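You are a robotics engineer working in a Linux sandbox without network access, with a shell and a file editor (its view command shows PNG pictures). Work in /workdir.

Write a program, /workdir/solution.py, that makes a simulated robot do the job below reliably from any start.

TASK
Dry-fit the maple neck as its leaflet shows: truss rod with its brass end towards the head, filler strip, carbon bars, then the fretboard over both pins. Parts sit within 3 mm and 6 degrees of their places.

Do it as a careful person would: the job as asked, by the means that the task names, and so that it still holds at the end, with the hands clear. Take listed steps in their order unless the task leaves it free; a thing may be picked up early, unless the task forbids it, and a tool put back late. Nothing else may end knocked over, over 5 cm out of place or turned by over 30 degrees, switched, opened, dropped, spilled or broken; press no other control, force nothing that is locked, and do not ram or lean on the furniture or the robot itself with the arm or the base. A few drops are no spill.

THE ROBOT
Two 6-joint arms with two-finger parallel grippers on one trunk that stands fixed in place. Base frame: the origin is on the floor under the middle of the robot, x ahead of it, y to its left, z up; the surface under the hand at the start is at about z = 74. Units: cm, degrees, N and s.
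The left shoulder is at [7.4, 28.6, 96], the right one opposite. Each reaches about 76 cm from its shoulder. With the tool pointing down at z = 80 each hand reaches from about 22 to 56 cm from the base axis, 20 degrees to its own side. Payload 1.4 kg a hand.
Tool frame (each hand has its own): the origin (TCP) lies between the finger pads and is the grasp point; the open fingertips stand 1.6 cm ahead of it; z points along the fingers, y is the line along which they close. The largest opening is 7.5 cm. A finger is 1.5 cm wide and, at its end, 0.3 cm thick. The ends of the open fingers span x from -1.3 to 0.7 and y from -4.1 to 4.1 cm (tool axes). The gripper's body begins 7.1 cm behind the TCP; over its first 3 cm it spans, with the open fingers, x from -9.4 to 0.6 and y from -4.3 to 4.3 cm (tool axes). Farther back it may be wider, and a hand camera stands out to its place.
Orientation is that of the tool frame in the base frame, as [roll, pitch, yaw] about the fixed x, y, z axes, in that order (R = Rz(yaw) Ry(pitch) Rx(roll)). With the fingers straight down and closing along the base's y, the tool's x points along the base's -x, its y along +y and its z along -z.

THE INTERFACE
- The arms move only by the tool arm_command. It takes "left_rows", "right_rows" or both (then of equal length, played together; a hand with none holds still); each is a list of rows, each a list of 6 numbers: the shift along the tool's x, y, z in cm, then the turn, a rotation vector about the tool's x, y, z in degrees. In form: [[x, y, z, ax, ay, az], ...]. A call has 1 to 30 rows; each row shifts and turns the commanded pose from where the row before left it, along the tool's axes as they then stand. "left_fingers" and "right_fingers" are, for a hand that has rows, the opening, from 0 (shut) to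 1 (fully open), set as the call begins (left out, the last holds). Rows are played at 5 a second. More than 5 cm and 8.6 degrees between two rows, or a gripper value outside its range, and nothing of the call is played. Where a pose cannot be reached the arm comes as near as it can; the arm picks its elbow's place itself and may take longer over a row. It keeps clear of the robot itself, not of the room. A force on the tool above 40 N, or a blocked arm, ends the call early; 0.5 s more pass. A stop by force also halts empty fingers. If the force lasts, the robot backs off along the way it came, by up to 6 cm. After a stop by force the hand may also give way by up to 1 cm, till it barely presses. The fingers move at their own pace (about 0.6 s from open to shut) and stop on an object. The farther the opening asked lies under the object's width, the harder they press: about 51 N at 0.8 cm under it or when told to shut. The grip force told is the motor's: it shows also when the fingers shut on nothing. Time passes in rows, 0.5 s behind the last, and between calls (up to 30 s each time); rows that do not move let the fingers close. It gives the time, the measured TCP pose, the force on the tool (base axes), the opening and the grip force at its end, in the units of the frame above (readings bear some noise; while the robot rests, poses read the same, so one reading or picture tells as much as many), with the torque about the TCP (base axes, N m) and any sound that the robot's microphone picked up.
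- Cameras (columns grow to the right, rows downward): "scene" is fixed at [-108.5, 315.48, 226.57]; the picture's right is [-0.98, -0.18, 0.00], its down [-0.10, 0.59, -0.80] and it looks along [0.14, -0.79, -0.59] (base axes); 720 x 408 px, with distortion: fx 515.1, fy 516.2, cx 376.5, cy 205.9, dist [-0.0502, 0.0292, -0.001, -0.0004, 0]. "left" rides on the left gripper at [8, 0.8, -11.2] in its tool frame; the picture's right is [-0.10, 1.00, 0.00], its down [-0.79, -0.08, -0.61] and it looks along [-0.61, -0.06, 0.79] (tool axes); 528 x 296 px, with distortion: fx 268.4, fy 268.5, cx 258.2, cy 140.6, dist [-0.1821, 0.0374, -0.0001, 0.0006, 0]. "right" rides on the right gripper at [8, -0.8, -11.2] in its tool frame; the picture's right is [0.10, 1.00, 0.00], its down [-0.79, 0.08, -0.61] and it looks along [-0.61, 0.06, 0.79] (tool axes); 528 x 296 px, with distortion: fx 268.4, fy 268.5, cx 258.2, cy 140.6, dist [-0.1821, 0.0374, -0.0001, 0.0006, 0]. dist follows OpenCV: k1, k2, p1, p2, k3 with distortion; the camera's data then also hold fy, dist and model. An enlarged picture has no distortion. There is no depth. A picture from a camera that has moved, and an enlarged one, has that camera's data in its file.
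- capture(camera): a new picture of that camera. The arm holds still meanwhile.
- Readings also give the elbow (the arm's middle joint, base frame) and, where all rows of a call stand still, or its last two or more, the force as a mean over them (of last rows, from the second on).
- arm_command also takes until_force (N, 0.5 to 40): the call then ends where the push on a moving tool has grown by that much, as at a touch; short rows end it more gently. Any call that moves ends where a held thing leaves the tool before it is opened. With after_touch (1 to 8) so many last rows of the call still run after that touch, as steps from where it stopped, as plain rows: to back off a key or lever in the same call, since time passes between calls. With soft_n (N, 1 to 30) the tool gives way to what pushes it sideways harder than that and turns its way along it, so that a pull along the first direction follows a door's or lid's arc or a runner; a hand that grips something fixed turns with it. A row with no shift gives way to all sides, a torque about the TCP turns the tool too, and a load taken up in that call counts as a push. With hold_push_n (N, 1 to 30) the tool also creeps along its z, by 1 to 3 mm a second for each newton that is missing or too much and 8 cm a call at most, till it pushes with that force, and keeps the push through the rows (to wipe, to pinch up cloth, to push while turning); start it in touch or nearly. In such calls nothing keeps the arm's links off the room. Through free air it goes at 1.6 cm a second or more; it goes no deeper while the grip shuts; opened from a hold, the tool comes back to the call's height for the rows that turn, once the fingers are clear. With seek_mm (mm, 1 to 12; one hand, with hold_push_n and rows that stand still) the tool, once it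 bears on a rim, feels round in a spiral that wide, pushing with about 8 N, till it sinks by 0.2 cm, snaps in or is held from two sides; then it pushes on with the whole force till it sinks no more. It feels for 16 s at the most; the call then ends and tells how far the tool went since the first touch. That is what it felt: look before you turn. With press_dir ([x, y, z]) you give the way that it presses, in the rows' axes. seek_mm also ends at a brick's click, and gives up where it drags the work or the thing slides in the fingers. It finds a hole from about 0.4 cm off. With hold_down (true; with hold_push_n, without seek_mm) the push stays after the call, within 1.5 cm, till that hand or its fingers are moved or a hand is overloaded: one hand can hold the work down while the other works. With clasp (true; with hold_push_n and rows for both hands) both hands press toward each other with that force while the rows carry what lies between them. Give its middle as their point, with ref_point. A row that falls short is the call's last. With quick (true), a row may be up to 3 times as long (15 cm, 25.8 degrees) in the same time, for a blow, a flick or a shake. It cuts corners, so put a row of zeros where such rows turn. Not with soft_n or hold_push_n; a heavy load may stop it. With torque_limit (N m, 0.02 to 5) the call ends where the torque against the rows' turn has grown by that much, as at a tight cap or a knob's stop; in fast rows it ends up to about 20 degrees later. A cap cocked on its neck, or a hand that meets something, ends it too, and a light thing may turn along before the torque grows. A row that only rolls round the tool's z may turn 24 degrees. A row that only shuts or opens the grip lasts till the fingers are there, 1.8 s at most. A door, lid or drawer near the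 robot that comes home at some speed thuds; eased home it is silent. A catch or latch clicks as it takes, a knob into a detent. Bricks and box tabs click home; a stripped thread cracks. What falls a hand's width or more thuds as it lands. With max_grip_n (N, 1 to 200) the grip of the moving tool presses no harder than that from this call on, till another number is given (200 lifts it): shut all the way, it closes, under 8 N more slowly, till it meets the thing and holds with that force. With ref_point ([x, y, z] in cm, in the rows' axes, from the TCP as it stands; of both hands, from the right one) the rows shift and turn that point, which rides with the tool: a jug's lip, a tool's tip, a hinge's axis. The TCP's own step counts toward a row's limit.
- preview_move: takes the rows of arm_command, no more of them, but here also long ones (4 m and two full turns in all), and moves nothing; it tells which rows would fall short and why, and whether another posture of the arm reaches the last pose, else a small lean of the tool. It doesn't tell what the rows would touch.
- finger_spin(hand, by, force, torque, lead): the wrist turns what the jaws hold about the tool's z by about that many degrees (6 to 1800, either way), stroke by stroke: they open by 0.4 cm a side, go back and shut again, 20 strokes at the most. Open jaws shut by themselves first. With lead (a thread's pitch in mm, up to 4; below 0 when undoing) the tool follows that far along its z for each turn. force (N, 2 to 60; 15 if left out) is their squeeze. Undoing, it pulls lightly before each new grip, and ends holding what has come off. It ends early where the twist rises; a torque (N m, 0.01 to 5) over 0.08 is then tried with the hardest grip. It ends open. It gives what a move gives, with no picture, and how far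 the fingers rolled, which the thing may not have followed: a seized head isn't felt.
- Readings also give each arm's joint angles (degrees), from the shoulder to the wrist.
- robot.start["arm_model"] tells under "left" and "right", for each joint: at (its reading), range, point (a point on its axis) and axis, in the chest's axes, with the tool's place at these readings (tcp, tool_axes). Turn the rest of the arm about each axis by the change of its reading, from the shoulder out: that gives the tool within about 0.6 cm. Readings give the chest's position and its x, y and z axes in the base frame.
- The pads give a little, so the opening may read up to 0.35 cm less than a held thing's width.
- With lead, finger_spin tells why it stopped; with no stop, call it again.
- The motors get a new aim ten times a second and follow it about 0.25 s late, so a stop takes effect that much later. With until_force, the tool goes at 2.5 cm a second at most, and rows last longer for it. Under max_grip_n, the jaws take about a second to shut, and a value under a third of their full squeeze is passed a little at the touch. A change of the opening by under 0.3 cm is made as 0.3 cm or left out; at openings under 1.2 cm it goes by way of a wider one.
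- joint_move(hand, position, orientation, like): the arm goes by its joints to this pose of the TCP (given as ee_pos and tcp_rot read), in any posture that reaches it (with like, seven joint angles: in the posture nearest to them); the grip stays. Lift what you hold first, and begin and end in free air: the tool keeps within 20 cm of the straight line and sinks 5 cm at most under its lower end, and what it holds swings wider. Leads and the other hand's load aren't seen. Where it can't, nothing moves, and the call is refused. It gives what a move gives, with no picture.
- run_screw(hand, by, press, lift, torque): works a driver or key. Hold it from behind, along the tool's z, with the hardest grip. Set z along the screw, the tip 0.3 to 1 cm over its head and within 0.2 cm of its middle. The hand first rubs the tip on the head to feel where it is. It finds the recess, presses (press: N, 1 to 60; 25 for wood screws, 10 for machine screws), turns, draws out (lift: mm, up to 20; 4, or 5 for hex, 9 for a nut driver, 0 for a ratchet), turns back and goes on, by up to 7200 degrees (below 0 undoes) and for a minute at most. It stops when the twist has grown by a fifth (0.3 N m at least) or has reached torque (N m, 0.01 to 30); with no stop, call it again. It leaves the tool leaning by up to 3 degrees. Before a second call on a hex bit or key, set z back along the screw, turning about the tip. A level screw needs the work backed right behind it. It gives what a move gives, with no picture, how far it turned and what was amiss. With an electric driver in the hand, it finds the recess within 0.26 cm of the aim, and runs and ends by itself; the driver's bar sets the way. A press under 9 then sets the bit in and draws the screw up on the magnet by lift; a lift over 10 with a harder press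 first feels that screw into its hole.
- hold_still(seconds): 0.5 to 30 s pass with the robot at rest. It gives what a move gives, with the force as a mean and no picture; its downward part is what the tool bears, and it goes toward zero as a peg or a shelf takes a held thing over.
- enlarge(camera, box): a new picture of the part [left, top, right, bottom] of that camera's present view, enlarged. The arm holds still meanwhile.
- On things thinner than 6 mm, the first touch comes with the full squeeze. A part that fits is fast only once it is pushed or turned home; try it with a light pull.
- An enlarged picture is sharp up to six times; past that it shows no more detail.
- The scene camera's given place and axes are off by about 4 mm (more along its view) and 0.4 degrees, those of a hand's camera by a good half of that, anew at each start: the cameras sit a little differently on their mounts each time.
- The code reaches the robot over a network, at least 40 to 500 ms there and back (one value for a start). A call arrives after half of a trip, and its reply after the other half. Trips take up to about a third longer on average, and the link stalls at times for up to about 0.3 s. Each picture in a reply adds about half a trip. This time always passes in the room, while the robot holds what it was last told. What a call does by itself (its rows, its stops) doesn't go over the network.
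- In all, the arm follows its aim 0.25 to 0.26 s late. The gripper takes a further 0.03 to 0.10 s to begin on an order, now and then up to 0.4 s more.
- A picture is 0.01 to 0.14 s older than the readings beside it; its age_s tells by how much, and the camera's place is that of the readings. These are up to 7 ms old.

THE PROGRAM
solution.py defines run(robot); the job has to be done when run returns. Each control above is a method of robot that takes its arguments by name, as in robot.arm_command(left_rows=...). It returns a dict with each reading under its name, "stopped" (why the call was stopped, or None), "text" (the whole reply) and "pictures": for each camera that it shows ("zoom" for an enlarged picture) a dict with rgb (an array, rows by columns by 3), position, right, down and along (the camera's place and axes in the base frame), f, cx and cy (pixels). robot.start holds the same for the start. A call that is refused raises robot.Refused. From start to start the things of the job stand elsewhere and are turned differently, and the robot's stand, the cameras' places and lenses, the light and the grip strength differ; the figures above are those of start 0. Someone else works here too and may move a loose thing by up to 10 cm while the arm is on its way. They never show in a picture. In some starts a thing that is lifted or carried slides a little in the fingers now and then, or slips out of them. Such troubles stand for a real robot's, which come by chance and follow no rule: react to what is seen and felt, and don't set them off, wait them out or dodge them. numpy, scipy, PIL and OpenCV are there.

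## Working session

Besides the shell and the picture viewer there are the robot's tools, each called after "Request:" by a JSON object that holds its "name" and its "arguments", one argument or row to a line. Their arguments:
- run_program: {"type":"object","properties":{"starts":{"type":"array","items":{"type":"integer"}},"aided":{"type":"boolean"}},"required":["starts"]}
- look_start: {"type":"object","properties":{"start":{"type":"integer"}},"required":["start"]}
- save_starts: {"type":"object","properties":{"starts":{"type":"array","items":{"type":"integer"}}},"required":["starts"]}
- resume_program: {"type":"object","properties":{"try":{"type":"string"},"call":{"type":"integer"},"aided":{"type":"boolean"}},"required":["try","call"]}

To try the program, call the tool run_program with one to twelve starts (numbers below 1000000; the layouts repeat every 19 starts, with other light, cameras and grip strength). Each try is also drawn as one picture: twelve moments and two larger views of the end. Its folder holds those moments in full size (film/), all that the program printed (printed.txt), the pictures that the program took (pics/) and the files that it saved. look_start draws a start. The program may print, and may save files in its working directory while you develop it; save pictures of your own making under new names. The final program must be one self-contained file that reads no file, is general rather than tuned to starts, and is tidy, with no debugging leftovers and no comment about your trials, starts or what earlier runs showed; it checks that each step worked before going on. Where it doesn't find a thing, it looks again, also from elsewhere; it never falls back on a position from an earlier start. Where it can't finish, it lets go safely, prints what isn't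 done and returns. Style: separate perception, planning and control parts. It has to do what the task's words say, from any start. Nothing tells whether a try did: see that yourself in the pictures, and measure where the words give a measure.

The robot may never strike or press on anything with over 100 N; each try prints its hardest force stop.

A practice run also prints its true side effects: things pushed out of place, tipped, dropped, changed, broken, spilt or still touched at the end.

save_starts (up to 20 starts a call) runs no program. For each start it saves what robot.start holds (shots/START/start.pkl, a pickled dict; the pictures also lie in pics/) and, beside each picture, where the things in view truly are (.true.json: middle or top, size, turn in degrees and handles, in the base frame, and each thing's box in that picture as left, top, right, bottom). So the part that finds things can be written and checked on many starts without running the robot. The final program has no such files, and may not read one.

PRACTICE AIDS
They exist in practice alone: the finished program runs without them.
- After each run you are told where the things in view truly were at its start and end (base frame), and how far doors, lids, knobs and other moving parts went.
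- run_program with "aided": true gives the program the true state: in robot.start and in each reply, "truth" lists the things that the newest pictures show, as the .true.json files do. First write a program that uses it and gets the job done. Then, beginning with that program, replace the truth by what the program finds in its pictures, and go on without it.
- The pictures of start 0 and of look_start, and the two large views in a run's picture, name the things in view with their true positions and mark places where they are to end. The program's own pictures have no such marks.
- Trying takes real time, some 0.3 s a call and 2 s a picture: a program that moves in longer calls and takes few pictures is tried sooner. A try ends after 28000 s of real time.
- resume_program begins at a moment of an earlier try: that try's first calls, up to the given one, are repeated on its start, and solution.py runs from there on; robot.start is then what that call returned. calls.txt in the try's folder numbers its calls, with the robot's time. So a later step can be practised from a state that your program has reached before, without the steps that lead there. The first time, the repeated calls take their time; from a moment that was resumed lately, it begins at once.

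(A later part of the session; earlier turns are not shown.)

```bash
cd /workdir && cat dev/c9*.py
```

```text
# ======================================================================================
# The job: one hand works on a part while the other hand's camera watches one of its ends
# ======================================================================================

class Handling:
    def __init__(self, scout, part, hand):
        self.scout, self.belief, self.planner, self.driver = scout, scout.belief, scout.planner, scout.driver
        self.neck, self.part, self.hand, self.watcher = scout.neck, part, hand, other(hand)
        self.end = 1  # the sign of the part's x at the watched end

    def face(self, pose):
        """Chooses the end that the watcher can reach best when the part has this pose."""
        shoulder = self.belief.arms[self.watcher].chain.points[0]
        self.end = int(np.sign(apply(inverse(pose), shoulder + 20 * X_AXIS)[0]))

    def post(self, hand, pose, end, others):
        """Brings this hand's camera to where it sees one end of the part aslant."""
        targets = apply(pose, end * (self.part.length / 2 - np.array([[1], [-2], [-5], [6], [11]])) * X_AXIS)
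        bearings = heading(pose) + (end < 0) * np.pi + rad([70, -70])
        elevation = 50 if self.part.kind == "board" else 40
        return self.driver.travel_to_any(hand, self.planner.viewpoints(hand, targets, bearings, others, 23, elevation))

    def watch(self, hand, end, span):
        """An enlarged picture of one end of the part."""
        return self.scout.look(hand, [self.part], apply(self.belief.pose(self.part), self.part.end_patch(end, span)))[0]

    def peek(self):
        """An enlarged picture of the part at the fingers, from the working hand."""
        tool = inverse(self.belief.pose(self.part)) @ self.belief.tool(self.hand)
        points = [(tool[0, 3] + np.sign(tool[0, 0]) * x, y, 0) for x in (0, 2, 4, 5.5) for y in (-3.6, 3.6)]
        return self.scout.look(self.hand, [self.part], apply(self.belief.pose(self.part), points))[0]

    def look_closely(self):
        """Measures the part with both cameras, first widely, then closely; tells whether it was there."""
        verdicts = [self.scout.look(hand, [self.part])[0] for hand in (self.watcher, self.hand)]
        verdicts.append(self.watch(self.watcher, self.end, 8))
        say('see', verdicts)
        return any(verdicts) and verdicts[-1] not in (ABSENT, ENDLESS)

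    def check_hold(self):
        if not self.belief.in_fingers(self.hand, self.part):
            raise Trouble(f"the {self.part.name} is not in the fingers")

    def lose(self):
        self.belief.forget(self.part)
        raise Trouble(f"the {self.part.name} is no longer where it was")


class Reaching(Handling):
    """Brings the fingers to a pose in the frame of a part that lies at rest."""

    def arrive(self, goal, opening):
        belief, planner, part, hand = self.belief, self.planner, self.part, self.hand
        over = planner.over(hand, belief.pose(part) @ goal, 6)
        self.driver.travel(hand, over, opening)
        self.face(belief.pose(part))
        self.post(self.watcher, belief.pose(part), self.end, np.array([over, planner.over(hand, belief.pose(part) @ goal, 0)]))
        belief.loosen(part, (0.3, 0.1, 0.02, 0.3, 0.03, 0.3))
        roll = roll_of(belief.pose(part))
        if part.disturbed:
            self.scout.look(self.watcher)
            self.scout.look(hand)
            self.scout.find_roll(part)
        if not self.look_closely():
            self.lose()
        if abs(roll_of(belief.pose(part)) - roll) > rad(12):
            raise Trouble(f"the {part.name} lies otherwise than it seemed")

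    def reach_down(self, goal, opening, within):
        """Stops short till the fingers are sure to pass the part.

        The joints stick, so each try ends a little elsewhere; the later ones are judged more mildly.
        """
        belief, part, hand, height = self.belief, self.part, self.hand, 1.5
        for mildness in np.linspace(0.85, 2.1, 9):
            self.driver.approach(hand, self.planner.over(hand, belief.pose(part) @ goal, height), opening)
            if not self.peek():
                self.lose()
            miss = apply(inverse(belief.pose(part)) @ belief.tool(hand), TIP_Z * Z_AXIS) - apply(goal, TIP_Z * Z_AXIS)
            miss = rotation(roll_of(belief.pose(part)) * X_AXIS) @ miss
            say('grasp miss', miss)
            if (np.abs(miss) < mildness * np.array(within)).all():
                return
            height = 0 if abs(miss[1]) < 2 * mildness * within[1] else 1.5
        raise Trouble(f"the fingers did not get to the {part.name}")


class Swing(Reaching):
    """Pulls one side of the board nearer with the shut fingers."""

    def run(self, point, hook, swung):
        belief, part, hand, far = self.belief, self.part, self.hand, np.sign(point[1])
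        self.arrive(hook, 0)
        self.reach_down(hook, 0, (0.8, 0.3, 0.25))
        gap = HOOK_GAP + far * (inverse(belief.pose(part)) @ belief.tool(hand) - hook)[1, 3]
        for gap in (gap, 0.1, 0.1):
            pull = far * (point[1] - apply(inverse(belief.pose(part)) @ swung, (*point, 0))[1])
            if pull < 0.3:
                break
            shifts = np.outer([0.5, 1], -far * (pull + gap) * belief.pose(part)[:3, 1])
            path = self.planner.posture(hand, pose_of(np.eye(3), shifts) @ belief.tool(hand))
            self.driver.step_by(hand, path - belief.joints(hand))
            belief.put(part, swung, (0.5, 0.5, 0.03, 0.5, 0.05, 2))
            if not self.look_closely():
                self.lose()
            say('swung', pull, (inverse(swung) @ belief.pose(part))[:3, 3], np.degrees(turn_of(inverse(swung) @ belief.pose(part))))
        self.driver.lift(hand, 5)


class Pick(Reaching):
    def run(self, grip, righting):
        belief, driver, part, hand = self.belief, self.driver, self.part, self.hand
        self.arrive(righting @ grip, FULL_GAP)
        if part.kind == "rod" and self.scout.shows_brass(self.watcher, part, self.end) == (self.end < 0):
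            turned = belief.pose(part) @ turned_about(SLEEVE_X * X_AXIS, rotation(np.pi * Z_AXIS))
            belief.put(part, turned, (0.3, 0.2, 0.03, 0.5, 0.05, 0.5))
            raise Trouble("the truss rod lies the other way round")
        if abs(roll_of(belief.pose(part))) > rad(78):
            raise Trouble(f"the {part.name} lies on its side")
        leaning = abs(roll_of(righting))
        self.reach_down(righting @ grip, part.width + OPENING + leaning, (0.5, 0.2 - 0.1 * leaning, 0.15 * part.height))
        driver.fingers(hand, 0)
        say('gap', belief.arms[hand].gap)
        self.check_hold()
        if belief.arms[hand].gap > 1.14 * part.width:
            raise Trouble(f"the {part.name} is caught by its corners")
        part.anchor = part.anchor @ righting
        belief.loosen(part, (0, 0, 0.3 * leaning, 0, 0, 0))
        self.take_hold()
        self.peek()
        driver.lift_part(part, 6)
        self.check_hold()
        belief.loosen(part, (0.1, 0.02, 0.05, 0.5, 1.0, 0.3))
        self.peek()
        self.look_closely()
        say(part.name, 'in hand', belief.arms[hand].gap, (inverse(belief.local(part)) @ inverse(grip))[:3, 3], np.degrees(turn_of(belief.local(part) @ grip)))

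    def take_hold(self):
        """The part now rides with the hand; a strip is squared up between the pads."""
        belief, part = self.belief, self.part
        belief.loosen(part, (0.08, 0.3, 0.06, 4, 0.3, 2))
        belief.hand_over(part, self.hand)
        if part.kind != "board":
            closing = belief.local(part)[1]  # the tool's y in the part's axes, and the part's offset along it
            rates = np.zeros((3, len(belief.state)))
            rates[:, part.slot] = np.eye(6)[[1, 3, 5]]
            surprise = np.sign(closing[1]) * np.array([-closing[3], closing[2], -closing[0]])
            belief.learn(rates, surprise, (0.03, rad(0.4), rad(0.3)))


class Placing(Handling):
    """Sets a held part down on the neck aslant, one end first. It is steered by that end and by its middle.

    A strip's middle is where the fingers hold it.
    """

    # How closely the leading end (x, y, z) and the middle (y, z) have to follow a step.
    ENTERING = (0.3, 0.06, 0.2, 0.1, 0.8)
    POISED = (0.06, 0.08, 0.2, 0.08, 0.3)
    SINKING = (0.1, 0.1, 0.15, 0.1, 0.1)
    ZIGZAG = np.array([1, -1, 1, -1, 1, -1, 0.5, 0])

    def __init__(self, scout, part):
        super().__init__(scout, part, part.holder)
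        self.face(self.belief.pose(self.neck))
        self.lead = self.end if part.kind in ("bar", "board") else -1  # the middle channel has a wall at the heel only
        ends = (PINS if part.kind == "board" else part.axis(2))[::-self.lead]
        middle = ends.mean(axis=0) if part.kind == "board" else apply(inverse(self.belief.local(part)), TIP_Z * Z_AXIS) * X_AXIS
        self.marks = np.array([ends[0], middle, ends[1]]) - part.height * Z_AXIS

    def standing(self):
        """For the underside's leading end, middle and other end: the offset from its place, and the height over the neck."""
        pose = inverse(self.belief.pose(self.neck)) @ self.belief.pose(self.part)
        return apply(pose, self.marks) - (self.marks + self.part.seat) * (1, 1, 0)

    def off(self, where):
        """The shift that is still needed to get to where: the leading end's x, y, z and the middle's y, z."""
        return where - self.standing().ravel()[[0, 1, 2, 4, 5]]

    def slanted(self, where):
        """The part's pose when it has got to where."""
        x, _, end, y, middle = where
        pitch = (middle - end) / (self.marks[0, 0] - self.marks[1, 0])
        shift = (*self.part.seat[:2] + (x, y), middle + pitch * self.marks[1, 0])
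        return self.belief.pose(self.neck) @ frame(shift, pitch * Y_AXIS) @ frame(self.part.height * Z_AXIS)

    def posture_for(self, where, height=0):
        return self.planner.over(self.hand, self.slanted(where) @ inverse(self.belief.local(self.part)), height)

    def tips_below(self):
        """How far the lowest fingertip reaches below the part's underside."""
        half = self.belief.arms[self.hand].gap / 2
        tips = apply(inverse(self.belief.local(self.part)), [(x, y, TIP_Z) for x in TIP_X for y in (-half, half)])
        return -tips[:, 2].min() - self.part.height

    def measure(self):
        self.check_hold()
        verdicts = [self.peek(), self.watch(self.watcher, self.end, 14)]
        if ABSENT in verdicts:
            self.belief.loosen(self.part, (0.8, 0.05, 0.2, 1, 3, 0.5))
            self.look_closely()
            verdicts = [self.peek(), self.watch(self.watcher, self.end, 14)]
        say(caller(), ''.join('-' if v is None else 'nesW'[v] for v in verdicts), self.standing().ravel())
        if not any(verdicts):
            raise Trouble(f"the {self.part.name} does not show in the fingers")

    def carry(self, where):
        """Brings the part over its place, and the watcher beside it."""
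        dipped = np.subtract(where, (0, 0, 1.5, 0, 0))
        postures = np.array([self.posture_for(where, 3.5), self.posture_for(where), self.posture_for(dipped)])
        self.driver.travel(self.hand, postures[0])
        self.check_hold()
        self.post(self.watcher, self.slanted(where), self.end, postures)
        self.belief.loosen(self.part, (0.3, 0.02, 0.05, 0.5, 1.0, 0.2))
        self.look_closely()

    def hover(self, where):
        for _ in range(4):
            self.driver.approach(self.hand, self.posture_for(where))
            self.measure()
            if (np.abs(self.off(where)) < (0.35, 0.35, 0.45, 0.25, 0.35)).all():
                break

    def steer(self, shift, tolerance, sways=np.zeros((1, 5))):
        """Shifts the leading end and the middle by so much, with these sways on the way."""
        points = apply(self.belief.pose(self.part), self.marks[:2])
        onward = self.planner.small_step(self.hand, points, shift, tolerance)
        aside = [self.planner.small_step(self.hand, points, sway, tolerance, True) for sway in sways]
        self.driver.step_by(self.hand, np.outer(np.linspace(0, 1, len(sways) + 1)[1:], onward) + aside)
        self.belief.loosen(self.part, (0.08, 0.01, 0.04, 0.3, 0.4, 0.1))
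        self.measure()

    def settle(self, where, tolerance, within):
        """Steers toward where till the part is within so much of it, and tells whether it got there."""
        for _ in range(4):
            if (np.abs(self.off(where)) < within).all():
                break
            self.steer(self.off(where), tolerance)
        return (np.abs(self.off(where)) < within).all()

    def withdraw(self):
        self.driver.lift(self.hand, 2.5)
        self.belief.loosen(self.part, (0.1, 0.01, 0.05, 0.3, 1.0, 0.1))
        self.measure()

    def let_go(self):
        self.driver.relax(self.hand)
        self.belief.hand_over(self.part, None)
        self.driver.fingers(self.hand, min(self.belief.arms[self.hand].gap + 0.9 + 0.2 * self.part.width, FULL_GAP))
        self.driver.lift(self.hand, 6)
        self.driver.fingers(self.hand, FULL_GAP)

    def give_up(self):
        """Lays the part on the neck as well as it can."""
        where = (0, 0.7, 0.3, 0.7, 0.3)
        with contextlib.suppress(Trouble):
            self.driver.travel(self.hand, self.posture_for(where, 3.5))
            self.driver.approach(self.hand, self.posture_for(where))
        self.let_go()


class StripPlacing(Placing):
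    def run(self):
        where = np.array([-0.45 * self.lead, 0, 0.65, 0, 1.0])
        self.carry(where)
        for width in (0.2, 0.3, 0.4):
            self.hover(where)
            if self.enter(where, width) and self.butt() and self.sink():
                return self.let_go()
            tell('retry', self.part.kind)
            self.withdraw()
        raise Trouble(f"the {self.part.name} did not go into its channel")

    def enter(self, where, width):
        """Dips the leading end into the channel, short of the channel's end. Swaying, it finds the gap."""
        self.settle(where - (0, 0, 0.3, 0, 0), self.ENTERING, (0.45, 0.12, 0.4, 0.15, 1))
        self.steer(self.off(where - (0, 0, 1.15, 0, 0.3)), self.ENTERING, np.outer(self.ZIGZAG, (0, width, 0, 0, 0)))
        return self.standing()[0, 2] < -0.25

    def butt(self):
        """The rod and the bars fill their channels, so they are pushed against the wall at their leading end."""
        if self.part.kind == "filler":
            return True
        where = (0.35 * self.lead, 0, -0.65, 0, self.tips_below() + 0.8)
        for _ in range(4):
            self.steer(self.off(where) * (1, 0, 1, 1, 1), self.POISED)
            along, _, end = self.standing()[0]
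            if end > -0.1 or self.lead * along > 0:
                break
        return end < -0.1

    def sink(self):
        """Lowers the strip till the fingertips stand on the neck. Its leading end stays down and guides the rest in.

        The wrist levels the strip even if the shoulder sticks, so no step is longer than that end is deep.
        """
        filler = self.part.kind == "filler"
        for leeway in np.linspace(0.11, 0.19, 9):
            deepest = self.tips_below()
            (along, _, end), (_, _, middle), (_, _, far) = self.standing()
            if end > -0.03:
                break
            down, astray = middle < min(deepest + 0.2, -0.04), filler and abs(along) > leeway
            if down and not astray and far < (0.15 if filler else -0.1):
                return True
            end_goal = np.clip(1.5 * deepest, -0.6, -0.22) if down and not astray else -0.6
            # Friction holds a strip back while the fingertips stand on the neck, so they come up to shift it.
            shift = self.off((0, 0, end_goal, 0, deepest + (0.4 if astray else -0.15)))
            shift[:2] = shift[0] if filler else 0.12 * self.lead, 0
            shift[4] = max(shift[4], min(end + 0.15, -0.15))
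            self.steer(shift, self.SINKING)
        return False

    def check(self):
        """Whether the strip that has left the fingers lies in its channel, seen from above and at both ends."""
        scout, part, pose = self.scout, self.part, self.belief.pose(self.neck) @ frame(self.part.seat)
        part.fitted = True
        self.belief.put(part, pose, (0.1, 0.03, 0.03, 1, 0.1, 0.1))
        scout.look(self.hand)
        there, flush = scout.shows_in_channel(self.hand, part), True
        for hand, end in ((self.watcher, self.end), (self.hand, -self.end)):
            self.post(hand, pose, end, self.belief.joints(other(hand)))
            scout.look(hand)
            self.watch(hand, end, 6)
            there, flush = there | scout.shows_in_channel(hand, part), flush & scout.lies_flush(hand, part)
        tell(part.kind, self.hand[0], 'there', there, 'flush', flush)
        if not (there and flush):
            self.belief.forget(part)
        return there and flush


class BoardPlacing(Placing):
    ON_PIN = PIN_HEIGHT - 0.25  # an end that is lower than this has its pin in its hole

    def run(self):
        if self.tips_below() > 0.15:
            return self.set_down()
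        above = np.array([0, 0, PIN_HEIGHT + 0.55, 0, PIN_HEIGHT + 0.8])
        self.carry(above)
        self.driver.approach(self.hand, self.posture_for(above, 1.2))  # the arm learns how far the load draws it down
        for short, width in ((0.25, 0.15), (0.35, 0.25), (0.15, 0.25), (0.3, 0.35)):
            where = above - (short * self.lead, 0, 0, 0, 0)
            self.hover(where)
            if self.first_pin(where, width) and self.second_pin():
                return self.let_go()
            tell('retry board')
            self.withdraw()
        raise Trouble("the fretboard did not go over its pins")

    def first_pin(self, where, width):
        """Lowers the leading end on its pin, short of the hole. Pressed down it slides on, and swaying it finds the hole."""
        self.settle(where - (0, 0, 0.3, 0, 0), (0.07, 0.05, 0.2, 0.1, 0.6), (0.12, 0.1, 0.25, 0.2, 1))
        sways = np.outer(np.r_[self.ZIGZAG[:4], self.ZIGZAG], (0, width, 0, 0, 0))
        shift = self.off(where - (0, 0, where[2] + 0.1, 0, 0.3))
        for _ in range(3):
            self.steer(shift, (0.08, 0.06, 0.15, 0.15, 0.6), sways)
            if self.standing()[0, 2] < self.ON_PIN:
                return True
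            shift = self.off(where * (0, 0, 0, 0, 0.8)) * (1, 1, 0, 1, 1) - (0, 0, 0.15, 0, 0)
        return False

    def second_pin(self):
        """Swings the board about the first pin while its other end comes down."""
        self.settle((0, 0, 0.1, 0, 0.7), self.POISED, (1, 1, 1, 0.08, 0.4))
        for width in (0.12, 0.2):
            if self.standing()[0, 2] > self.ON_PIN:
                break
            self.steer(self.off((0, 0, -0.1, 0, -0.15)) * (0, 0, 1, 1, 1), self.SINKING, np.outer(self.ZIGZAG, (0, 0, 0, width, 0)))
            if self.standing()[:, 2].max() < self.ON_PIN:
                return True
        return False

    def set_down(self):
        """Lays the board on the neck beside its place, on one pin and overhanging, to be gripped anew."""
        y = -0.5 * self.planner.outward()
        x = 2.2 * np.sign(PINS[np.argmax(y * PINS[:, 1]), 0])
        self.carry((x, y, 1.6, y, 1.6))
        self.hover((x, y, 1.6, y, 1.6))
        for _ in range(3):
            self.steer(self.off((x, y, 0.1, y, 0.1)), self.SINKING)
            if self.standing()[1, 2] < PIN_HEIGHT:
                break
        self.let_go()

    def check(self):
        """Whether the board that has left the fingers lies on the neck with both pins in its holes."""
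        if self.part.anchor is None:
            return False
        self.belief.loosen(self.part, (0.1, 0.1, 0.2, 2, 0.5, 0.3))
        seen = self.look_closely()
        if self.post(self.hand, self.belief.pose(self.part), -self.end, self.belief.joints(self.watcher)):
            self.scout.look(self.hand, [self.part])
            self.watch(self.hand, -self.end, 8)
        tell('left', seen, self.standing().ravel())
        return seen and np.abs(self.standing()).max() < 0.25


class Fitter:
    ATTEMPTS = 10

    def __init__(self, robot):
        self.neck = Body("neck", "neck", neck_shape(), (NECK_LENGTH, 5.35, NECK_HEIGHT))
        filler, bar = (40.6, 0.6, 0.6), (37.0, 0.5, 0.95)
        self.parts = [
            Body("truss rod", "rod", rod_shape(), (43.3, 0.62, 0.95), (1.2, 0, -0.65), 0.4),
            Body("filler strip", "filler", strip_shape(*filler), filler, (-0.08, 0, -0.05), 0.23),
            Body("first carbon bar", "bar", strip_shape(*bar), bar, (0, SIDE_CHANNEL_Y, -0.05), 0.38),
            Body("second carbon bar", "bar", strip_shape(*bar), bar, (0, -SIDE_CHANNEL_Y, -0.05), 0.38),
            Body("fretboard", "board", board_shape(), (NECK_LENGTH, 5.25, 0.6), (0, 0, 0.6), 0.52, -0.95)]
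        self.belief = Belief(robot.start, [self.neck, *self.parts])
        self.planner = Planner(self.belief, self.neck)
        self.driver = Driver(robot, self.belief, self.planner)
        self.scout = Scout(self.belief, self.planner, self.driver, self.neck)
        self.swung = False

    def fetch(self, part):
        if part.anchor is None:
            self.scout.find(part)
        if part.kind == "board":
            self.swing(part)
        pose = self.belief.pose(part)
        righting = self.planner.righting(part, pose)
        _, hand, grip = self.planner.choose_grip(part, pose @ righting)
        if hand is None:
            self.belief.forget(part)
            raise Trouble(f"the {part.name} is out of reach")
        say(part.name, hand, self.belief.pose(part)[:3, 3], 'grip', grip[:3, 3], np.degrees(turn_of(grip @ inverse(frame(turn=pointing_down(np.pi * (grip[0, 0] > 0)))))))
        Pick(self.scout, part, hand).run(grip, righting)

    def swing(self, board):
        """Draws the board nearer, once, if it lies far away."""
        point, swung = (None, None) if self.swung else self.planner.choose_swing(board)
        hand, hook = self.planner.choose_hook(board, point) if point else (None, None)
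        if hand:
            say('swing', hand, self.belief.pose(board)[:3, 3], (inverse(self.belief.pose(self.neck)) @ self.belief.pose(board))[:3, 3], swung[:3, 3])
            Swing(self.scout, board, hand).run(point, hook, swung)
            self.swung = True

    def recover(self, part):
        """After a trouble the hands get clear of the things. A part that has left the fingers has to be found anew."""
        part.disturbed = True
        if part.holder and not self.belief.in_fingers(part.holder, part):
            self.belief.forget(part)
        for hand in HANDS:
            if self.belief.tool(hand)[2, 3] < TABLE_Z + NECK_HEIGHT + 5:
                with contextlib.suppress(Trouble):
                    if part.holder == hand:
                        self.driver.lift_part(part, 4)
                    else:
                        self.driver.fingers(hand, min(self.belief.arms[hand].gap + 1.2, FULL_GAP))
                        self.driver.lift(hand, 6)
        if part.anchor is None:
            self.stand_back()

    def stand_back(self):
        for hand in sorted(HANDS, key=lambda hand: -self.belief.tool(hand)[2, 3]):
            with contextlib.suppress(Trouble):
                self.driver.make_way(hand, self.belief.joints(other(hand)))

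    def fit(self, part):
        placing, reason = None, "it did not stay in its place"
        for _ in range(self.ATTEMPTS):
            try:
                if placing is None:
                    if part.holder is None:
                        self.fetch(part)
                    placing = (BoardPlacing if part.kind == "board" else StripPlacing)(self.scout, part)
                if part.holder:
                    placing.run()
                if placing.check():
                    return
                placing = None
            except Trouble as trouble:
                tell('TROUBLE', trouble)
                reason = trouble
                self.recover(part)
        if part.holder:
            Placing(self.scout, part).give_up()
        raise Trouble(reason)

    def run(self):
        remaining = list(self.parts)
        try:
            self.scout.find_neck()
            while remaining:
                self.fit(remaining[0])
                remaining.pop(0)
        except Trouble as trouble:
            print(f"Not fitted: {', '.join(part.name for part in remaining)} ({trouble}).")
        self.stand_back()


def run(robot):
    Fitter(robot).run()
```

```bash
cd /workdir && ls runs | tail -14; for d in runs/027*; do echo == $d; grep -E "roll|TROUBLE|gap|HELD|est|true" $d/log.txt | cut -c1-150 | head -60; done | head -150
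```

```text
024_start40
024_start42
025_start31
025_start33
025_start37
025_start42
026_start31
026_start33
026_start37
026_start42
027_start31
027_start33
027_start35
027_start42
== runs/027_start31
   go l 2s #1 [ 31.2  15.1 101.7] dq [-18.1 -36.9  35.6 -18.   12.6 -19.7] eq [-0.1  0.  -0.   0.1 -0.1 -0.3] e [-0.03  0.07 -0.01] F [2.6, -3.7, 2.1]
   go r 5s #4 [ 31.1 -14.8 101.7] dq [ 26.4  -7.3   9.9 -22.4  12.7  24.4] eq [ 0.1 -0.2  0.3 -0.3  0.1  0.2] e [-0.04  0.03 -0.03] F [3.3, 1.6, 1.1] 
   go l 13s #9 [21.6  4.9 94.8] dq [24.6  7.2  7.  -4.3 -0.8 19.6] eq [-0.3  0.6 -0.1 -0.1 -0.3 -0.3] e [ 0.09 -0.02 -0.22] F [-0.1, 1.1, 1.4] gap 7.5
   go r 16s #11 [ 24.4 -23.4  96.9] dq [-13.8 -12.6  19.6   2.1  -8.4 -16.2] eq [-0.2 -0.5  0.4 -0.4 -0.3 -0.4] e [ 0.01 -0.01  0.  ] F [1.8, 1.5, 1.1
   go r 22s #17 [ 30.1 -16.6  83. ] dq [ 16.9  33.1   2.1 -25.4  -3.1 -71.7] eq [ 0.2  0.2  0.4  0.3 -0.2  0.1] e [-0.39 -0.12 -0.2 ] F [0.2, -1.0, 0.
   go l 27s #18 [28.5  6.9 85.7] dq [-10.6   1.8  21.9 -40.6  -4.4 -36.7] eq [0.  0.2 0.4 0.2 0.1 0.2] e [-0.24  0.28 -0.32] F [0.6, -0.8, 0.4] gap 7.
   go r 31s #22 [ 30.3 -16.8  78.8] dq [ -0.5   5.9   3.8 -10.7   0.2  -0.3] eq [ 0.2 -0.2  0.3  0.   0.   0.2] e [-0.19 -0.03 -0.01] F [-0.2, -0.3, 2
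   go r 33s #24 [ 30.4 -16.7  77.2] dq [-0.1  2.7  0.6 -3.5  0.  -0.2] eq [ 0.   0.6 -0.3  0.2  0.1  0. ] e [-0.02 -0.02 -0.16] F [0.5, -0.4, 1.6] gap
   go r 35s #26 [ 30.4 -16.7  77.3] dq [-0.1 -0.6  0.3 -0.1 -0.1 -0. ] eq [ 0.1  0.1  0.1 -0.2 -0.   0.1] e [-0.06  0.01 -0.07] F [0.7, -0.8, 2.7] gap
[ 37.2] gap 0.51
   go r 47s #31 [ 31.8 -17.   76.8] dq [-11.1  32.9 -45.3  51.4 -17.9 -17.1] eq [-0.1 -0.4  0.6 -1.3 -0.2  0.1] e [ 0.17  0.09 -0.21] F [-4.0, 0.1, 1.
   go r 50s #33 [ 33.1 -17.1  78.6] dq [-0.7  0.5 -5.1  5.2  0.7 -0.3] eq [-0.1 -0.2  0.1 -0.3 -0.1 -0.4] e [0.16 0.03 0.  ] F [-3.9, -1.3, 1.4] gap 1
   go r 53s #34 [ 31.9 -17.7  82.4] dq [-0.  -7.4  4.   3.4  0.1 -0. ] eq [-0.2  0.4 -0.2 -0.  -0.2 -0.3] e [ 0.06  0.   -0.16] F [3.1, 1.1, -0.8] gap
   go l 57s #37 [28.9 27.9 96.9] dq [-41.8  -5.6 -23.1  52.6  -5.5  -7.9] eq [-0.1  0.3  0.  -0.2  0.  -0.5] e [ 0.07  0.09 -0.12] F [0.1, -0.9, -1.8]
   go r 62s #38 [ 28.4 -28.6  97.1] dq [-19.7 -50.4  25.4 -13.1  17.1  75.3] eq [-0.3 -0.3 -0.1  0.1 -0.2 -0.2] e [ 0.   -0.09  0.15] F [1.7, 0.0, 1.6
   go l 66s #39 [25.8 -3.6 97.7] dq [ 53.   25.3 -33.4   1.4   9.2  52.9] eq [0.1 0.  0.1 0.5 0.1 0. ] e [-0.14  0.19 -0.08] F [-0.2, 3.2, -0.7] gap 7
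   go r 69s #41 [ 24.6 -24.6  95.2] dq [ 8.1 -7.1 10.7 -3.6  0.4 20. ] eq [-0.  -0.3  0.   0.   0.2 -0.1] e [ 0.   -0.06  0.08] F [2.9, -0.8, 2.0] gap
[ 68.6]   roll 0 -> -9 [ 30.11 -16.96  76.13] 38.6
[ 68.6]   roll 32 -> 28 [ 29.38 -16.72  76.01] 1.9
[ 68.6]   roll -32 -> -50 [ 30.53 -16.95  76.  ] 108.0
[ 68.6]   roll 58 -> 62 [ 29.65 -16.96  75.83] 31.4
[ 68.6]   roll -58 -> -54 [ 30.47 -16.96  75.98] 104.0
[ 68.6]   roll 90 -> 110 [ 29.56 -16.91  75.55] 62.2
[ 68.6]   roll 0 -> 0 [ 30.8  -18.11  74.9 ] -13.3
[ 68.6]   roll 32 -> 28 [ 29.75 -16.74  75.04] -5.3
[ 68.6]   roll -32 -> -47 [ 30.74 -17.18  74.95] 100.4
[ 68.6]   roll 58 -> 60 [ 30.02 -16.95  75.79] 29.9
[ 68.6]   roll -58 -> -53 [ 30.06 -17.01  75.9 ] 104.6
[ 68.6]   roll 90 -> 110 [ 29.58 -16.95  75.52] 63.8
[ 68.6]   est [ 30.2 -16.9  75.7] -50 true ([30.7, -17.2, 75.8], -92.0, 49)
   go l 82s #54 [28.9 28.  96.9] dq [-53.3 -25.6  33.5  -1.8  -9.4 -52.9] eq [ 0.1 -0.1  0.1 -0.3  0.2  0.1] e [ 0.05 -0.01 -0.04] F [4.1, -0.5, 0.5] 
   go r 87s #55 [ 31.2 -16.7  83.1] dq [ 13.9  41.9 -18.   -3.6 -16.6 -87.2] eq [-0.  -0.3  0.4 -0.1 -0.2 -0.2] e [-0.14 -0.01  0.01] F [-3.1, -2.1, 1
   go l 90s #56 [27.6  4.  86.1] dq [ 47.6   7.9  18.9 -51.2   9.2  15.6] eq [-0.2  0.5 -0.2  0.3 -0.1 -0. ] e [ 0.02  0.09 -0.2 ] F [0.7, 1.2, 1.9] g
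[ 90.5]   roll 0 -> 7 [ 30.13 -17.02  76.25] 33.9
[ 90.5]   roll 32 -> 53 [ 29.84 -17.84  76.23] -2.7
[ 90.5]   roll -32 -> -46 [ 30.45 -17.01  76.2 ] 64.5
[ 90.5]   roll 58 -> 65 [ 29.76 -16.98  76.11] 31.9
[ 90.5]   roll -58 -> -54 [ 30.53 -17.03  76.1 ] 66.7
[ 90.5]   roll 90 -> 119 [ 29.71 -17.01  75.57] 71.9
[ 90.5]   roll 0 -> 0 [ 30.92 -17.54  75.27] 1.9
[ 90.5]   roll 32 -> 18 [ 29.84 -15.86  75.22] -8.3
[ 90.5]   roll -32 -> -45 [ 30.57 -17.17  75.59] 38.9
[ 90.5]   roll 58 -> 67 [ 30.04 -16.99  76.03] 31.3
[ 90.5]   roll -58 -> -55 [ 30.31 -17.01  76.02] 66.5
[ 90.5]   roll 90 -> 119 [ 29.73 -17.01  75.55] 71.9
[ 90.5]   est [ 30.1 -17.   75.8] 119 true ([30.7, -17.2, 75.8], -92.0, 49)
   go l 100s #68 [28.9 27.8 97. ] dq [-47.2  -8.4 -18.9  51.3  -9.2 -15.2] eq [ 0.1  0.   0.1 -0.2 -0.  -0.2] e [ 0.02 -0.01 -0.05] F [-0.6, 0.7, -1.7
   go r 103s #69 [ 30.6 -16.7  84.2] dq [ 21.4 -25.4  36.1 -43.3  38.5  22.1] eq [ 0.1 -0.4  0.1  0.2  0.   0.1] e [-0.06 -0.02  0.13] F [2.7, 1.1, -0
   go l 109s #70 [38.9  2.6 84.2] dq [ 27.4  40.6 -24.3 -13.9 -33.6 -99.3] eq [-0.1  0.1  0.1 -0.   0.  -0.1] e [ 0.03  0.11 -0.13] F [-4.1, 2.8, 0.3]
[108.8]   roll 0 -> 2 [ 29.89 -17.05  76.43] 15.9
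[108.8]   roll 32 -> 36 [ 29.85 -17.02  76.28] 14.4
[108.8]   roll -32 -> -40 [ 30.48 -17.02  76.17] 41.6
[108.8]   roll 58 -> 58 [ 29.76 -16.99  76.09] 23.7
[108.8]   roll -58 -> -54 [ 30.53 -17.01  76.22] 47.2
[108.8]   roll 90 -> 90 [ 29.66 -17.03  75.63] 29.1
[108.8]   roll 0 -> 6 [ 30.08 -17.02  75.23] -0.2
[108.8]   roll 32 -> 38 [ 29.23 -17.02  74.77] 5.7
[108.8]   roll -32 -> -39 [ 29.58 -17.5   75.43] 42.6
[108.8]   roll 58 -> 62 [ 29.94 -17.04  75.1 ] 0.1
[108.8]   roll -58 -> -56 [ 29.84 -17.47  75.64] 35.9
== runs/027_start33
   go l 2s #1 [ 31.3  15.  101.9] dq [ -1.  -26.7  20.3 -13.3  12.5  -2.8] eq [-0.1  0.1 -0.4  0.3 -0.  -0.4] e [0.03 0.06 0.13] F [1.5, -2.9, 2.5] ga
   go r 5s #4 [ 31.3 -14.6 102.4] dq [ 23.4 -10.2  -0.3  -9.   12.8  21.4] eq [ 0.3  0.  -1.3  0.6  0.2  0.4] e [0.12 0.25 0.62] F [1.6, 1.4, 1.6] gap
   go l 12s #9 [22.5  5.8 95.9] dq [16.4 11.8  0.4  7.9 -7.6 44.6] eq [ 0.   0.5 -0.  -0.1 -0.3  0.1] e [-0.03 -0.09 -0.21] F [-0.1, 1.0, 0.4] gap 7.5
   go r 15s #11 [ 24.1 -18.2  97.5] dq [-0.5 -9.9 18.6  0.2 -5.3 -4.8] eq [ 0.1 -0.2 -0.6  0.3  0.2  0.1] e [0.08 0.05 0.32] F [1.6, 2.0, 0.8] gap 7.5
   go l 20s #17 [27.6 28.7 96.9] dq [-46.5  -8.3   7.2   2.4  -3.2 -68.7] eq [-0.1 -0.2  0.1 -0.1 -0.2 -0.3] e [-0.03 -0.01  0.02] F [2.5, -0.8, 1.3] 
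   go r 24s #18 [30.6 -6.6 83.4] dq [ 14.1  38.5  -7.6 -25.5  -8.9 -67.8] eq [-0.1 -0.1  0.1 -0.   0.  -0.2] e [ 0.03 -0.03  0.04] F [-1.0, -2.5, 0.8]
   go l 28s #19 [27.9 16.5 88.3] dq [ 26.5 -10.1  30.1 -45.3  -5.9 -16.9] eq [ 0.2 -0.4  0.  -0.1 -0.2 -0.2] e [-0.   -0.15  0.17] F [2.4, -0.7, 0.5] 
   go r 31s #23 [30.8 -6.4 79.3] dq [ 0.1  4.8  3.7 -9.4  0.2  0.2] eq [ 0.   0.2 -0.2  0.2 -0.1  0. ] e [-0.01  0.05 -0.01] F [0.4, -0.7, 1.5] gap 2.
   go r 34s #25 [30.6 -6.6 77.8] dq [-0.   2.1  1.3 -3.2  0.2  0.1] eq [ 0.1 -0.2  0.1  0.2  0.   0.2] e [-0.12 -0.04  0.06] F [1.1, 0.2, 1.9] gap 2.8
[ 35.2] gap 0.51
   go r 45s #30 [32.  -7.2 76.6] dq [-13.8  30.8 -44.2  49.1 -27.  -20.2] eq [-0.1 -0.2  0.7 -1.5  0.2 -0.1] e [ 0.22  0.01 -0.38] F [-4.7, -2.6, -0.3
   go r 49s #32 [33.2 -7.7 78.4] dq [-1.3  0.6 -4.9  5.4  0.5 -1.2] eq [-0.   0.   0.2 -0.3 -0.1 -0.3] e [ 0.   -0.02 -0.13] F [-4.8, -3.4, 1.2] gap 1
   go r 51s #33 [32.8 -8.2 82.1] dq [-0.1 -5.9  1.7  4.2  0.1 -0.1] eq [-0.1  0.7 -0.5 -0.   0.1 -0.2] e [ 0.12 -0.02 -0.33] F [3.2, 2.1, -1.9] gap 1.
   go r 54s #36 [32.8 -8.2 82.1] dq [nan nan nan nan nan nan] eq [nan nan nan nan nan nan] e [nan nan nan] F [4.0, 2.1, -1.8] gap 1.2
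   go l 57s #37 [27.7 28.7 96.7] dq [-26.4  10.5 -30.4  45.2   6.5  17.1] eq [ 0.1  0.5  0.2 -0.2  0.3  0.4] e [ 0.04  0.02 -0.25] F [-2.6, -1.0, -2.2
   go r 62s #38 [ 29.3 -27.5  97.3] dq [-25.5 -57.2  39.2 -13.7  28.4  62.8] eq [-0.  -0.1 -0.1 -0.1 -0.1 -0. ] e [0.1  0.02 0.09] F [3.1, 0.6, 0.9] g
   go l 66s #39 [27.9  2.2 97.1] dq [ 47.3  19.2 -25.1  -1.7   8.4  46.3] eq [-0.   0.2  0.4 -0.2  0.   0.1] e [-0.02  0.03 -0.29] F [-1.5, 4.4, -0.8]
   go r 68s #41 [ 27.8 -20.   97.6] dq [17.1 -8.4  7.  -7.1  5.8 28.7] eq [-0.  -0.  -0.6  0.4 -0.3 -0.2] e [0.03 0.08 0.27] F [3.1, 0.3, 1.6] gap 7.4
[ 68.1]   roll 0 -> -3 [30.71 -8.24 76.07] 30.4
[ 68.1]   roll 32 -> 24 [29.85 -8.37 75.89] 13.6
[ 68.1]   roll -32 -> -56 [31.14 -8.24 75.9 ] 107.6
[ 68.1]   roll 58 -> 55 [30.27 -8.18 75.84] 31.9
[ 68.1]   roll -58 -> -64 [31.1  -8.25 75.86] 81.9
[ 68.1]   roll 90 -> 107 [30.16 -8.09 75.52] 81.4
[ 68.1]   roll 0 -> 0 [31.14 -9.25 74.87] -3.8
[ 68.1]   roll 32 -> 24 [30.19 -8.5  75.  ] 6.5
[ 68.1]   roll -32 -> -54 [31.55 -8.51 74.69] 66.3
[ 68.1]   roll 58 -> 55 [30.59 -8.24 75.78] 32.3
[ 68.1]   roll -58 -> -62 [30.74 -8.25 75.83] 92.0
[ 68.1]   roll 90 -> 110 [30.18 -8.1  75.49] 74.8
[ 68.1]   est [30.8 -8.2 75.6] -56 true ([31.2, -7.7, 75.8], -99.0, 57)
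   go l 80s #54 [27.9 28.7 96.9] dq [-47.5 -19.6  24.4   2.2  -8.8 -47.4] eq [ 0.3  0.1 -0.  -0.4  0.2  0.3] e [ 0.19 -0.08 -0.07] F [2.5, 0.0, 0.7] g
   go r 85s #55 [31.5 -6.6 83.4] dq [ 13.9  49.7 -26.6   0.5 -27.  -79.4] eq [-0.  -0.1 -0.  -0.  -0.2  0.2] e [0.01 0.05 0.05] F [-3.0, -2.7, 1.2] ga
   go l 88s #56 [31.3 16.5 84.4] dq [ 25.6   4.4  24.8 -49.2   4.    6.8] eq [ 0.1  0.9 -0.6  0.2  0.4  0.3] e [ 0.15 -0.05 -0.14] F [-0.1, 1.7, 2.0] 
[ 88.1]   roll 0 -> 8 [30.66 -8.33 76.31] 40.6
[ 88.1]   roll 32 -> 33 [30.18 -8.1  76.29] 8.4
[ 88.1]   roll -32 -> -49 [31.02 -8.3  76.18] 61.0
[ 88.1]   roll 58 -> 67 [30.29 -8.23 76.14] 35.5
[ 88.1]   roll -58 -> -60 [31.07 -8.35 76.08] 83.5
[ 88.1]   roll 90 -> 115 [30.24 -8.22 75.63] 79.6
[ 88.1]   roll 0 -> 8 [31.69 -9.01 75.01] 3.4
[ 88.1]   roll 32 -> 32 [29.4  -7.97 74.23] -1.9
[ 88.1]   roll -32 -> -42 [31.11 -8.58 75.52] 40.0
[ 88.1]   roll 58 -> 67 [30.53 -8.26 75.96] 35.0
[ 88.1]   roll -58 -> -60 [30.86 -8.3  75.99] 82.8
[ 88.1]   roll 90 -> 115 [30.2  -8.18 75.68] 78.2
[ 88.1]   est [30.7 -8.3 75.8] -60 true ([31.2, -7.7, 75.8], -99.0, 57)
   go r 96s #68 [31.8 -6.8 78.6] dq [-1.3  8.1 -1.1 -3.2 -2.4 -3.2] eq [-0.  -0.1  0.1  0.   0.1 -0.2] e [ 0.01 -0.05  0.02] F [-3.6, -1.9, 2.9] gap 3
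   go r 98s #70 [31.6 -6.7 77.2] dq [ 0.2  1.5  1.  -2.9  0.1  0.5] eq [ 0.1 -0.3  0.3 -0.1 -0.2 -0.2] e [-0.08  0.07  0.09] F [-0.1, -0.2, 1.1] gap 3
[100.3] gap 0.0
   go r 104s #74 [31.4 -6.6 83. ] dq [-0.  -6.5 -3.6 10.   0.   0. ] eq [ 0.1  0.6 -0.3  0.   0.1  0.4] e [-0.01  0.04 -0.24] F [0.6, -1.6, -2.4] gap 
   go r 106s #75 [31.6 -6.7 83.2] dq [ 0.9 -3.8  4.3 -4.4  2.4  1.9] eq [-0.1  0.2 -0.  -0.1  0.   0.3] e [ 0.04 -0.04 -0.1 ] F [4.0, 1.9, -1.0] gap 7
   go l 107s #76 [31.2 16.4 84.8] dq [ 0.2 -1.6  0.2  0.7 -0.2  0.1] eq [ 0.1  0.3 -0.2 -0.2  0.2  0.1] e [ 0.12 -0.07 -0.05] F [1.4, 0.1, -1.5] gap 7
[107.2]   roll 0 -> 8 [30.17 -8.23 76.23] 41.8
[107.2]   roll 32 -> 39 [30.67 -8.3  76.35] -9.3
[107.2]   roll -32 -> -50 [30.64 -8.29 76.11] 62.8
[107.2]   roll 58 -> 66 [29.9  -8.21 76.  ] 35.5
[107.2]   roll -58 -> -59 [30.71 -8.35 75.96] 78.6
[107.2]   roll 90 -> 118 [29.86 -8.23 75.68] 80.6
[107.2]   roll 0 -> 6 [31.07 -8.76 75.03] 1.4
== runs/027_start35
   go l 2s #1 [ 31.2  15.1 101.8] dq [-14.  -28.6  23.1 -14.   11.4 -15.7] eq [-0.1  0.1 -0.5  0.5  0.2 -0. ] e [0.04 0.09 0.15] F [2.4, -2.4, 2.5] ga
   go r 4s #4 [ 31.  -15.  101.9] dq [ 26.2  -7.8  11.  -23.2  12.2  24.3] eq [-0.1 -0.4 -0.   0.6  0.1 -0.1] e [-0.2  -0.22  0.17] F [-0.2, -0.1, 0.1
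   go l 12s #9 [26.8  6.  95.4] dq [ 10.2  22.8 -11.    8.1 -12.3  10.6] eq [-0.  -0.1  0.6 -0.2 -0.1 -0. ] e [-0.13  0.11 -0.2 ] F [-2.8, 4.4, -2.1] 
   go r 14s #11 [ 29.1 -18.6  97. ] dq [-8.5  2.6  7.5  1.3 -7.  -2.3] eq [ 0.1  0.3 -0.1 -0.1  0.1 -0.1] e [ 0.08  0.03 -0.07] F [0.1, 0.9, 1.2] gap 
   go r 20s #17 [ 36.7 -12.9  83.2] dq [  4.   26.7   0.5 -26.5 -16.9 -81.3] eq [ 0.2  0.1  0.2  0.2  0.2 -0.1] e [-0.25 -0.05 -0.12] F [1.9, -0.1, 2.
   go l 23s #18 [34.4 10.6 85.4] dq [ -8.6  -7.6  34.6 -52.8   1.4 -36.5] eq [-0.1 -0.1 -0.   0.5  0.5 -0. ] e [-0.05  0.25  0.01] F [2.7, -2.3, -0.1]
   go r 26s #22 [ 36.3 -12.8  78.7] dq [ 0.2  5.3  3.8 -8.9 -0.1  0.6] eq [ 0.1 -0.1  0.3 -0.2  0.1  0.1] e [-0.11  0.01 -0.06] F [0.5, -0.6, 1.5] gap
   go r 28s #24 [ 36.4 -13.   77.3] dq [-0.2  2.2  0.7 -2.8  0.1 -0.1] eq [-0.1 -0.1  0.1  0.1 -0.2 -0.1] e [-0.06 -0.08  0.01] F [-0.2, -0.1, 1.4] ga
[ 29.4] gap 0.49
   go r 40s #29 [ 35.2 -13.1  76.6] dq [ 15.8  -4.1  36.6 -64.5  31.6   1.7] eq [-0.1  0.1 -0.2  0.1 -0.3 -0.2] e [ 0.09  0.1  -0.03] F [1.8, 0.0, 2.7
   go r 43s #31 [ 33.8 -13.5  78.1] dq [ 1.2 -5.8  3.   3.2  0.7  1.4] eq [ 0.3 -0.2  0.   0.2  0.2  0.2] e [-0.08  0.05  0.07] F [2.9, 1.1, -3.2] gap
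   go r 45s #32 [ 33.9 -13.2  82.2] dq [  0.  -11.7  -1.7  13.1  -0.1   0. ] eq [ 0.4 -0.1 -0.2  0.2  0.5  0.4] e [-0.03  0.12  0.12] F [0.8, -0.4, -4
   go l 49s #35 [27.8 27.6 96.8] dq [-29.9 -10.6 -16.8  53.5  -2.4  -0.1] eq [-0.1 -0.2  0.2 -0.2 -0.2 -0.3] e [-0.02 -0.02 -0.04] F [-0.8, -1.5, -2.5
   go r 54s #36 [ 27.3 -28.4  97. ] dq [-44.1 -10.5 -43.2  95.1 -21.4  56.2] eq [-0.1 -0.3  0.1 -0.2 -0.1 -0. ] e [ 0.05 -0.    0.03] F [-0.6, -0.2, -
   go l 58s #37 [30.4  2.4 96.8] dq [ 42.   22.1 -27.3  -2.7   8.2  41.7] eq [ 0.   0.2  0.1 -0.2  0.1  0.1] e [ 0.05 -0.06 -0.18] F [-1.9, 4.0, -1.5]
   go r 60s #39 [ 30.1 -20.5  96.8] dq [16.4  0.4 -1.5 -7.8  5.7 27.9] eq [-0.1  0.2  0.2  0.3 -0.2 -0.1] e [-0.22 -0.05 -0.17] F [-2.5, -2.3, -1.8] g
[ 60.0]   roll 0 -> 14 [ 36.92 -11.8   75.99] 43.6
[ 60.0]   roll 32 -> 43 [ 36.69 -11.82  75.89] 106.2
[ 60.0]   roll -32 -> -33 [ 36.53 -11.93  76.37] -14.6
[ 60.0]   roll 58 -> 45 [ 36.53 -11.89  75.86] 102.4
[ 60.0]   roll -58 -> -59 [ 37.33 -11.88  75.87] 40.5
[ 60.0]   roll 90 -> 112 [ 36.49 -11.88  75.31] 34.5
[ 60.0]   roll 0 -> 11 [ 37.52 -11.95  74.96] 32.1
[ 60.0]   roll 32 -> 44 [ 37.15 -11.75  75.78] 106.0
[ 60.0]   roll -32 -> -39 [ 37.09 -11.8   74.94] -3.5
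[ 60.0]   roll 58 -> 44 [ 36.81 -11.82  75.8 ] 104.1
[ 60.0]   roll -58 -> -60 [ 37.59 -11.84  73.99] 27.4
```

```bash
cd /workdir && cat dev/sol_drop.py dev/sol_stub.py dev/harness.py dev/final.py dev/build.py
```

```text
import sys; sys.path.insert(0,'/workdir/dev')
from harness import *
names={'rod':'truss rod','filler':'mahogany filler strip','bar':'carbon bar','board':'slotted fretboard'}
def job(robot):
    F=Fitter(robot); F.scout.find_neck(); rng=np.random.default_rng(int(abs(robot.start['left_ee_pos'][0])*1000)); B=F.belief
    def truth(part,p):
        T=[t for t in robot.last.get('truth',[]) if t['name']==names[part.kind]]
        if not T: return None
        t=min(T,key=lambda t:np.hypot(*(np.array(t['centre'][:2])-p[:2]+[.5,0]))); return t['centre'],t['yaw'],t['tilt']
    fr=F.scout.find_roll
    def find_roll(part):
        fr(part); P=B.pose(part); c=apply(P,-part.height/2*Z_AXIS); F.driver.capture('right')
        tell('  est',c.round(1),round(np.degrees(roll_of(P))),'true',truth(part,c))
    F.scout.find_roll=find_roll
    real=F.driver.lift_part
    def drop(part,height):
        h=part.holder; P=B.pose(part); s=rng.choice([-1,1]); d=rng.uniform(.2,.4)
        for s in (s,-s):
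            G=[frame(s*d*P[:3,1]+.2*Z_AXIS)@P@turned_about(np.array([0,-s*part.width/2,-.95]),rotation(s*rad(a)*X_AXIS))@inverse(B.local(part)) for a in (0,20,42)]
            q=F.planner.posture(h,np.array(G))
            if not np.isnan(q).any(): break
        F.driver.follow(h,list(q),3); F.driver.fingers(h,1.8); F.driver.follow(h,[F.planner.posture(h,G[-1]@frame(-2*Z_AXIS))],3); F.driver.lift(h,4); F.driver.fingers(h,0); F.driver.capture(h)
        tell(part.kind,'dropped',s,truth(part,P[:3,3])); F.driver.lift_part=real; raise Trouble('dropped')
    for part in [F.parts[0],F.parts[2]]:
        F.driver.lift_part=drop
        for k in range(5):
            try: F.fetch(part)
            except Trouble as e: tell('T',e); F.recover(part); continue
            h=part.holder; F.driver.capture(h); tell('HELD',B.arms[h].gap,truth(part,B.pose(part)[:3,3]))
            F.driver.lift(h,-4.5); B.hand_over(part,None); F.driver.fingers(h,2); F.driver.lift(h,6); break
        B.forget(part); F.stand_back()
def run(robot): main(robot,job)
import sys; sys.path.insert(0,'/workdir/dev')
from harness import *
def job(robot):
    Fitter(robot).run()
def run(robot): main(robot,job)
if __name__=='__main__': main(Replay(sys.argv[1]+'/rec.pkl'),job,'/workdir/v/dbg')
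import pickle,time,os,sys,traceback
import numpy as np, cv2
import core
from core import *
from dbg import *
np.set_printoptions(suppress=True,linewidth=170,precision=2)
class Rec:
    def __init__(s,robot): s.r=robot; s.start=robot.start; s.Refused=robot.Refused; s.log=[]; s.clock=0
    def __getattr__(s,n):
        def f(**k):
            r=getattr(s.r,n)(**k); s.clock=r.get('clock',s.clock); e=dict(r)
            if 'pictures' in e: e['pictures']={c:{**p,'rgb':cv2.imencode('.png',np.asarray(p['rgb']))[1]} for c,p in e['pictures'].items()}
            s.log.append((n,k,e)); s.last=r
            if r.get('sound') or (n=='arm_command' and any(w in r['text'] for w in('sound','short','thud'))): print('   TEXT',[l for l in r['text'].split('\n') if any(w in l for w in('sound','short','thud'))])
            return r
        return f
    def save(s): pickle.dump((dict(s.start),s.log),open('rec.pkl','wb'))
def load(path):
    st,log=pickle.load(open(path,'rb'))
    for n,k,e in log:
        for p in e.get('pictures',{}).values(): p['rgb']=cv2.imdecode(p['rgb'],1)
    return st,log
class Replay:
    def __init__(s,path): s.start,s.log=load(path); s.i=0; s.Refused=ValueError; s.clock=0
    def __getattr__(s,n):
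        def f(**k):
            if s.i>=len(s.log): raise SystemExit('replay over')
            m,kk,e=s.log[s.i]; s.i+=1
            if m!=n: raise SystemExit(f'replay diverged at {s.i}: {m} vs {n}')
            s.clock=e.get('clock',s.clock); s.last=e; return e
        return f
    def save(s): pass
class Dbg: n=0; cur=None; robot=None; dir='dbg'
def flush():
    c=Dbg.cur
    if c: cv2.imwrite(f'{Dbg.dir}/{c["n"]:03d}.jpg',overlay(c['p'],c['S'],1,c['t'])); print('   pic',c['t']+c['x'])
    Dbg.cur=None
def say(*a): flush(); print('[%5.1f]'%Dbg.robot.clock,*a,flush=True)
def tell(*a): say(*a); print('[%5.1f]'%Dbg.robot.clock,*a,file=Dbg.out)
def caller():
    f=sys._getframe(2); n=[]
    while f and f.f_code.co_name not in('run','fit'): n.append(f.f_code.co_name); f=f.f_back
    return '/'.join(x for x in n[::-1] if x!='steer')
def install(robot,d='dbg'):
    Dbg.robot=robot; Dbg.dir=d; os.makedirs(d,exist_ok=True); core.say=say; core.tell=tell; core.caller=caller
    take,match,absorb,follow=Belief.take,Belief.match,Belief.absorb,Driver.follow
    def t(s,h,data):
        flush(); p=take(s,h,data); Dbg.n+=1; Dbg.cur=dict(n=Dbg.n,p=p,S=[],t=f'{Dbg.n} {h[0]} z{p.focal[0]/268:.1f}',x=''); return p
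    def m(s,h,b,*a,**k):
        r=match(s,h,b,*a,**k); c=Dbg.cur
        if c and r is not None and r.picture is c['p'] and len(c['S'])<8: c['S'].append(r); c['t']+=f' {b.kind[:4]} {r.count}/{r.quality:.2f}'+(f'/{r.end_quality:.2f}' if r.end_quality>=0 and b.kind!='neck' else '')
        return r
    def ab(s,h,b,sm):
        T0=s.relative(h,b)[0]; tool=inverse(T0)@inverse(s.mount(h)); absorb(s,h,b,sm); d=inverse(T0)@s.relative(h,b)[0]
        q=np.zeros(3) if b.holder else tool[:3,3]; e=apply(d,q)-q; w=np.degrees(turn_of(d))
        if Dbg.cur and (abs(e).max()>.12 or abs(w).max()>.35): Dbg.cur['x']+=f' |{b.name.split()[-1][:4]} {e} {w}'
    def fo(s,h,P,speed,*a,**k):
        flush(); q0=s.belief.joints(h)
        try: return follow(s,h,P,speed,*a,**k)
        finally:
            A=s.belief.arms[h]; q=s.belief.joints(h); e=A.chain.forward(q)[:3,3]-A.chain.forward(np.array(P[-1]))[:3,3]
            if hasattr(robot,'last'): print(f'   go {h[0]} {robot.clock:.0f}s #{len(robot.log)}',A.told[:3,3].round(1),'dq',np.degrees(P[-1]-q0).round(1),'eq',np.degrees(q-P[-1]).round(1),'e',e,'F',robot.last.get(h+'_ft_force'),'gap',A.gap)
    Belief.take,Belief.match,Belief.absorb,Driver.follow=t,m,ab,fo
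def main(robot,fn,d='dbg'):
    r=robot if isinstance(robot,Replay) else Rec(robot); install(r,d); t=time.time(); Dbg.out=sys.stdout
    if not isinstance(robot,Replay): sys.stdout=open('log.txt','w')
    try: fn(r)
    except BaseException as e: say(traceback.format_exc()); tb=traceback.extract_tb(e.__traceback__); tell('EXC',repr(e),[(f.name,f.lineno) for f in tb[-6:]])
    flush(); r.save(); sys.stdout.flush(); sys.stdout=Dbg.out; print('real',round(time.time()-t),'sim',r.clock,'at',time.strftime('%H:%M:%S'))
"""Builds the self-contained solution: python3 dev/final.py [out]"""
import glob,re,sys,ast
src=''.join(open(f).read() for f in sorted(glob.glob('/workdir/dev/c[0-9]*_*.py')))
lines=[l for l in src.split('\n') if not re.match(r'\s*(say|tell)\(',l)]
src='\n'.join(lines)
assert not re.search(r'\b(say|tell|caller)\(',src)
ast.parse(src)
open(sys.argv[1] if len(sys.argv)>1 else '/workdir/solution.py','w').write(src)
print(len(lines),'lines; longest',max(map(len,lines)))
import glob,sys
src=''.join(open(f).read() for f in sorted(glob.glob('/workdir/dev/c[0-9]*_*.py')))
open('/workdir/dev/core.py','w').write(src)
```

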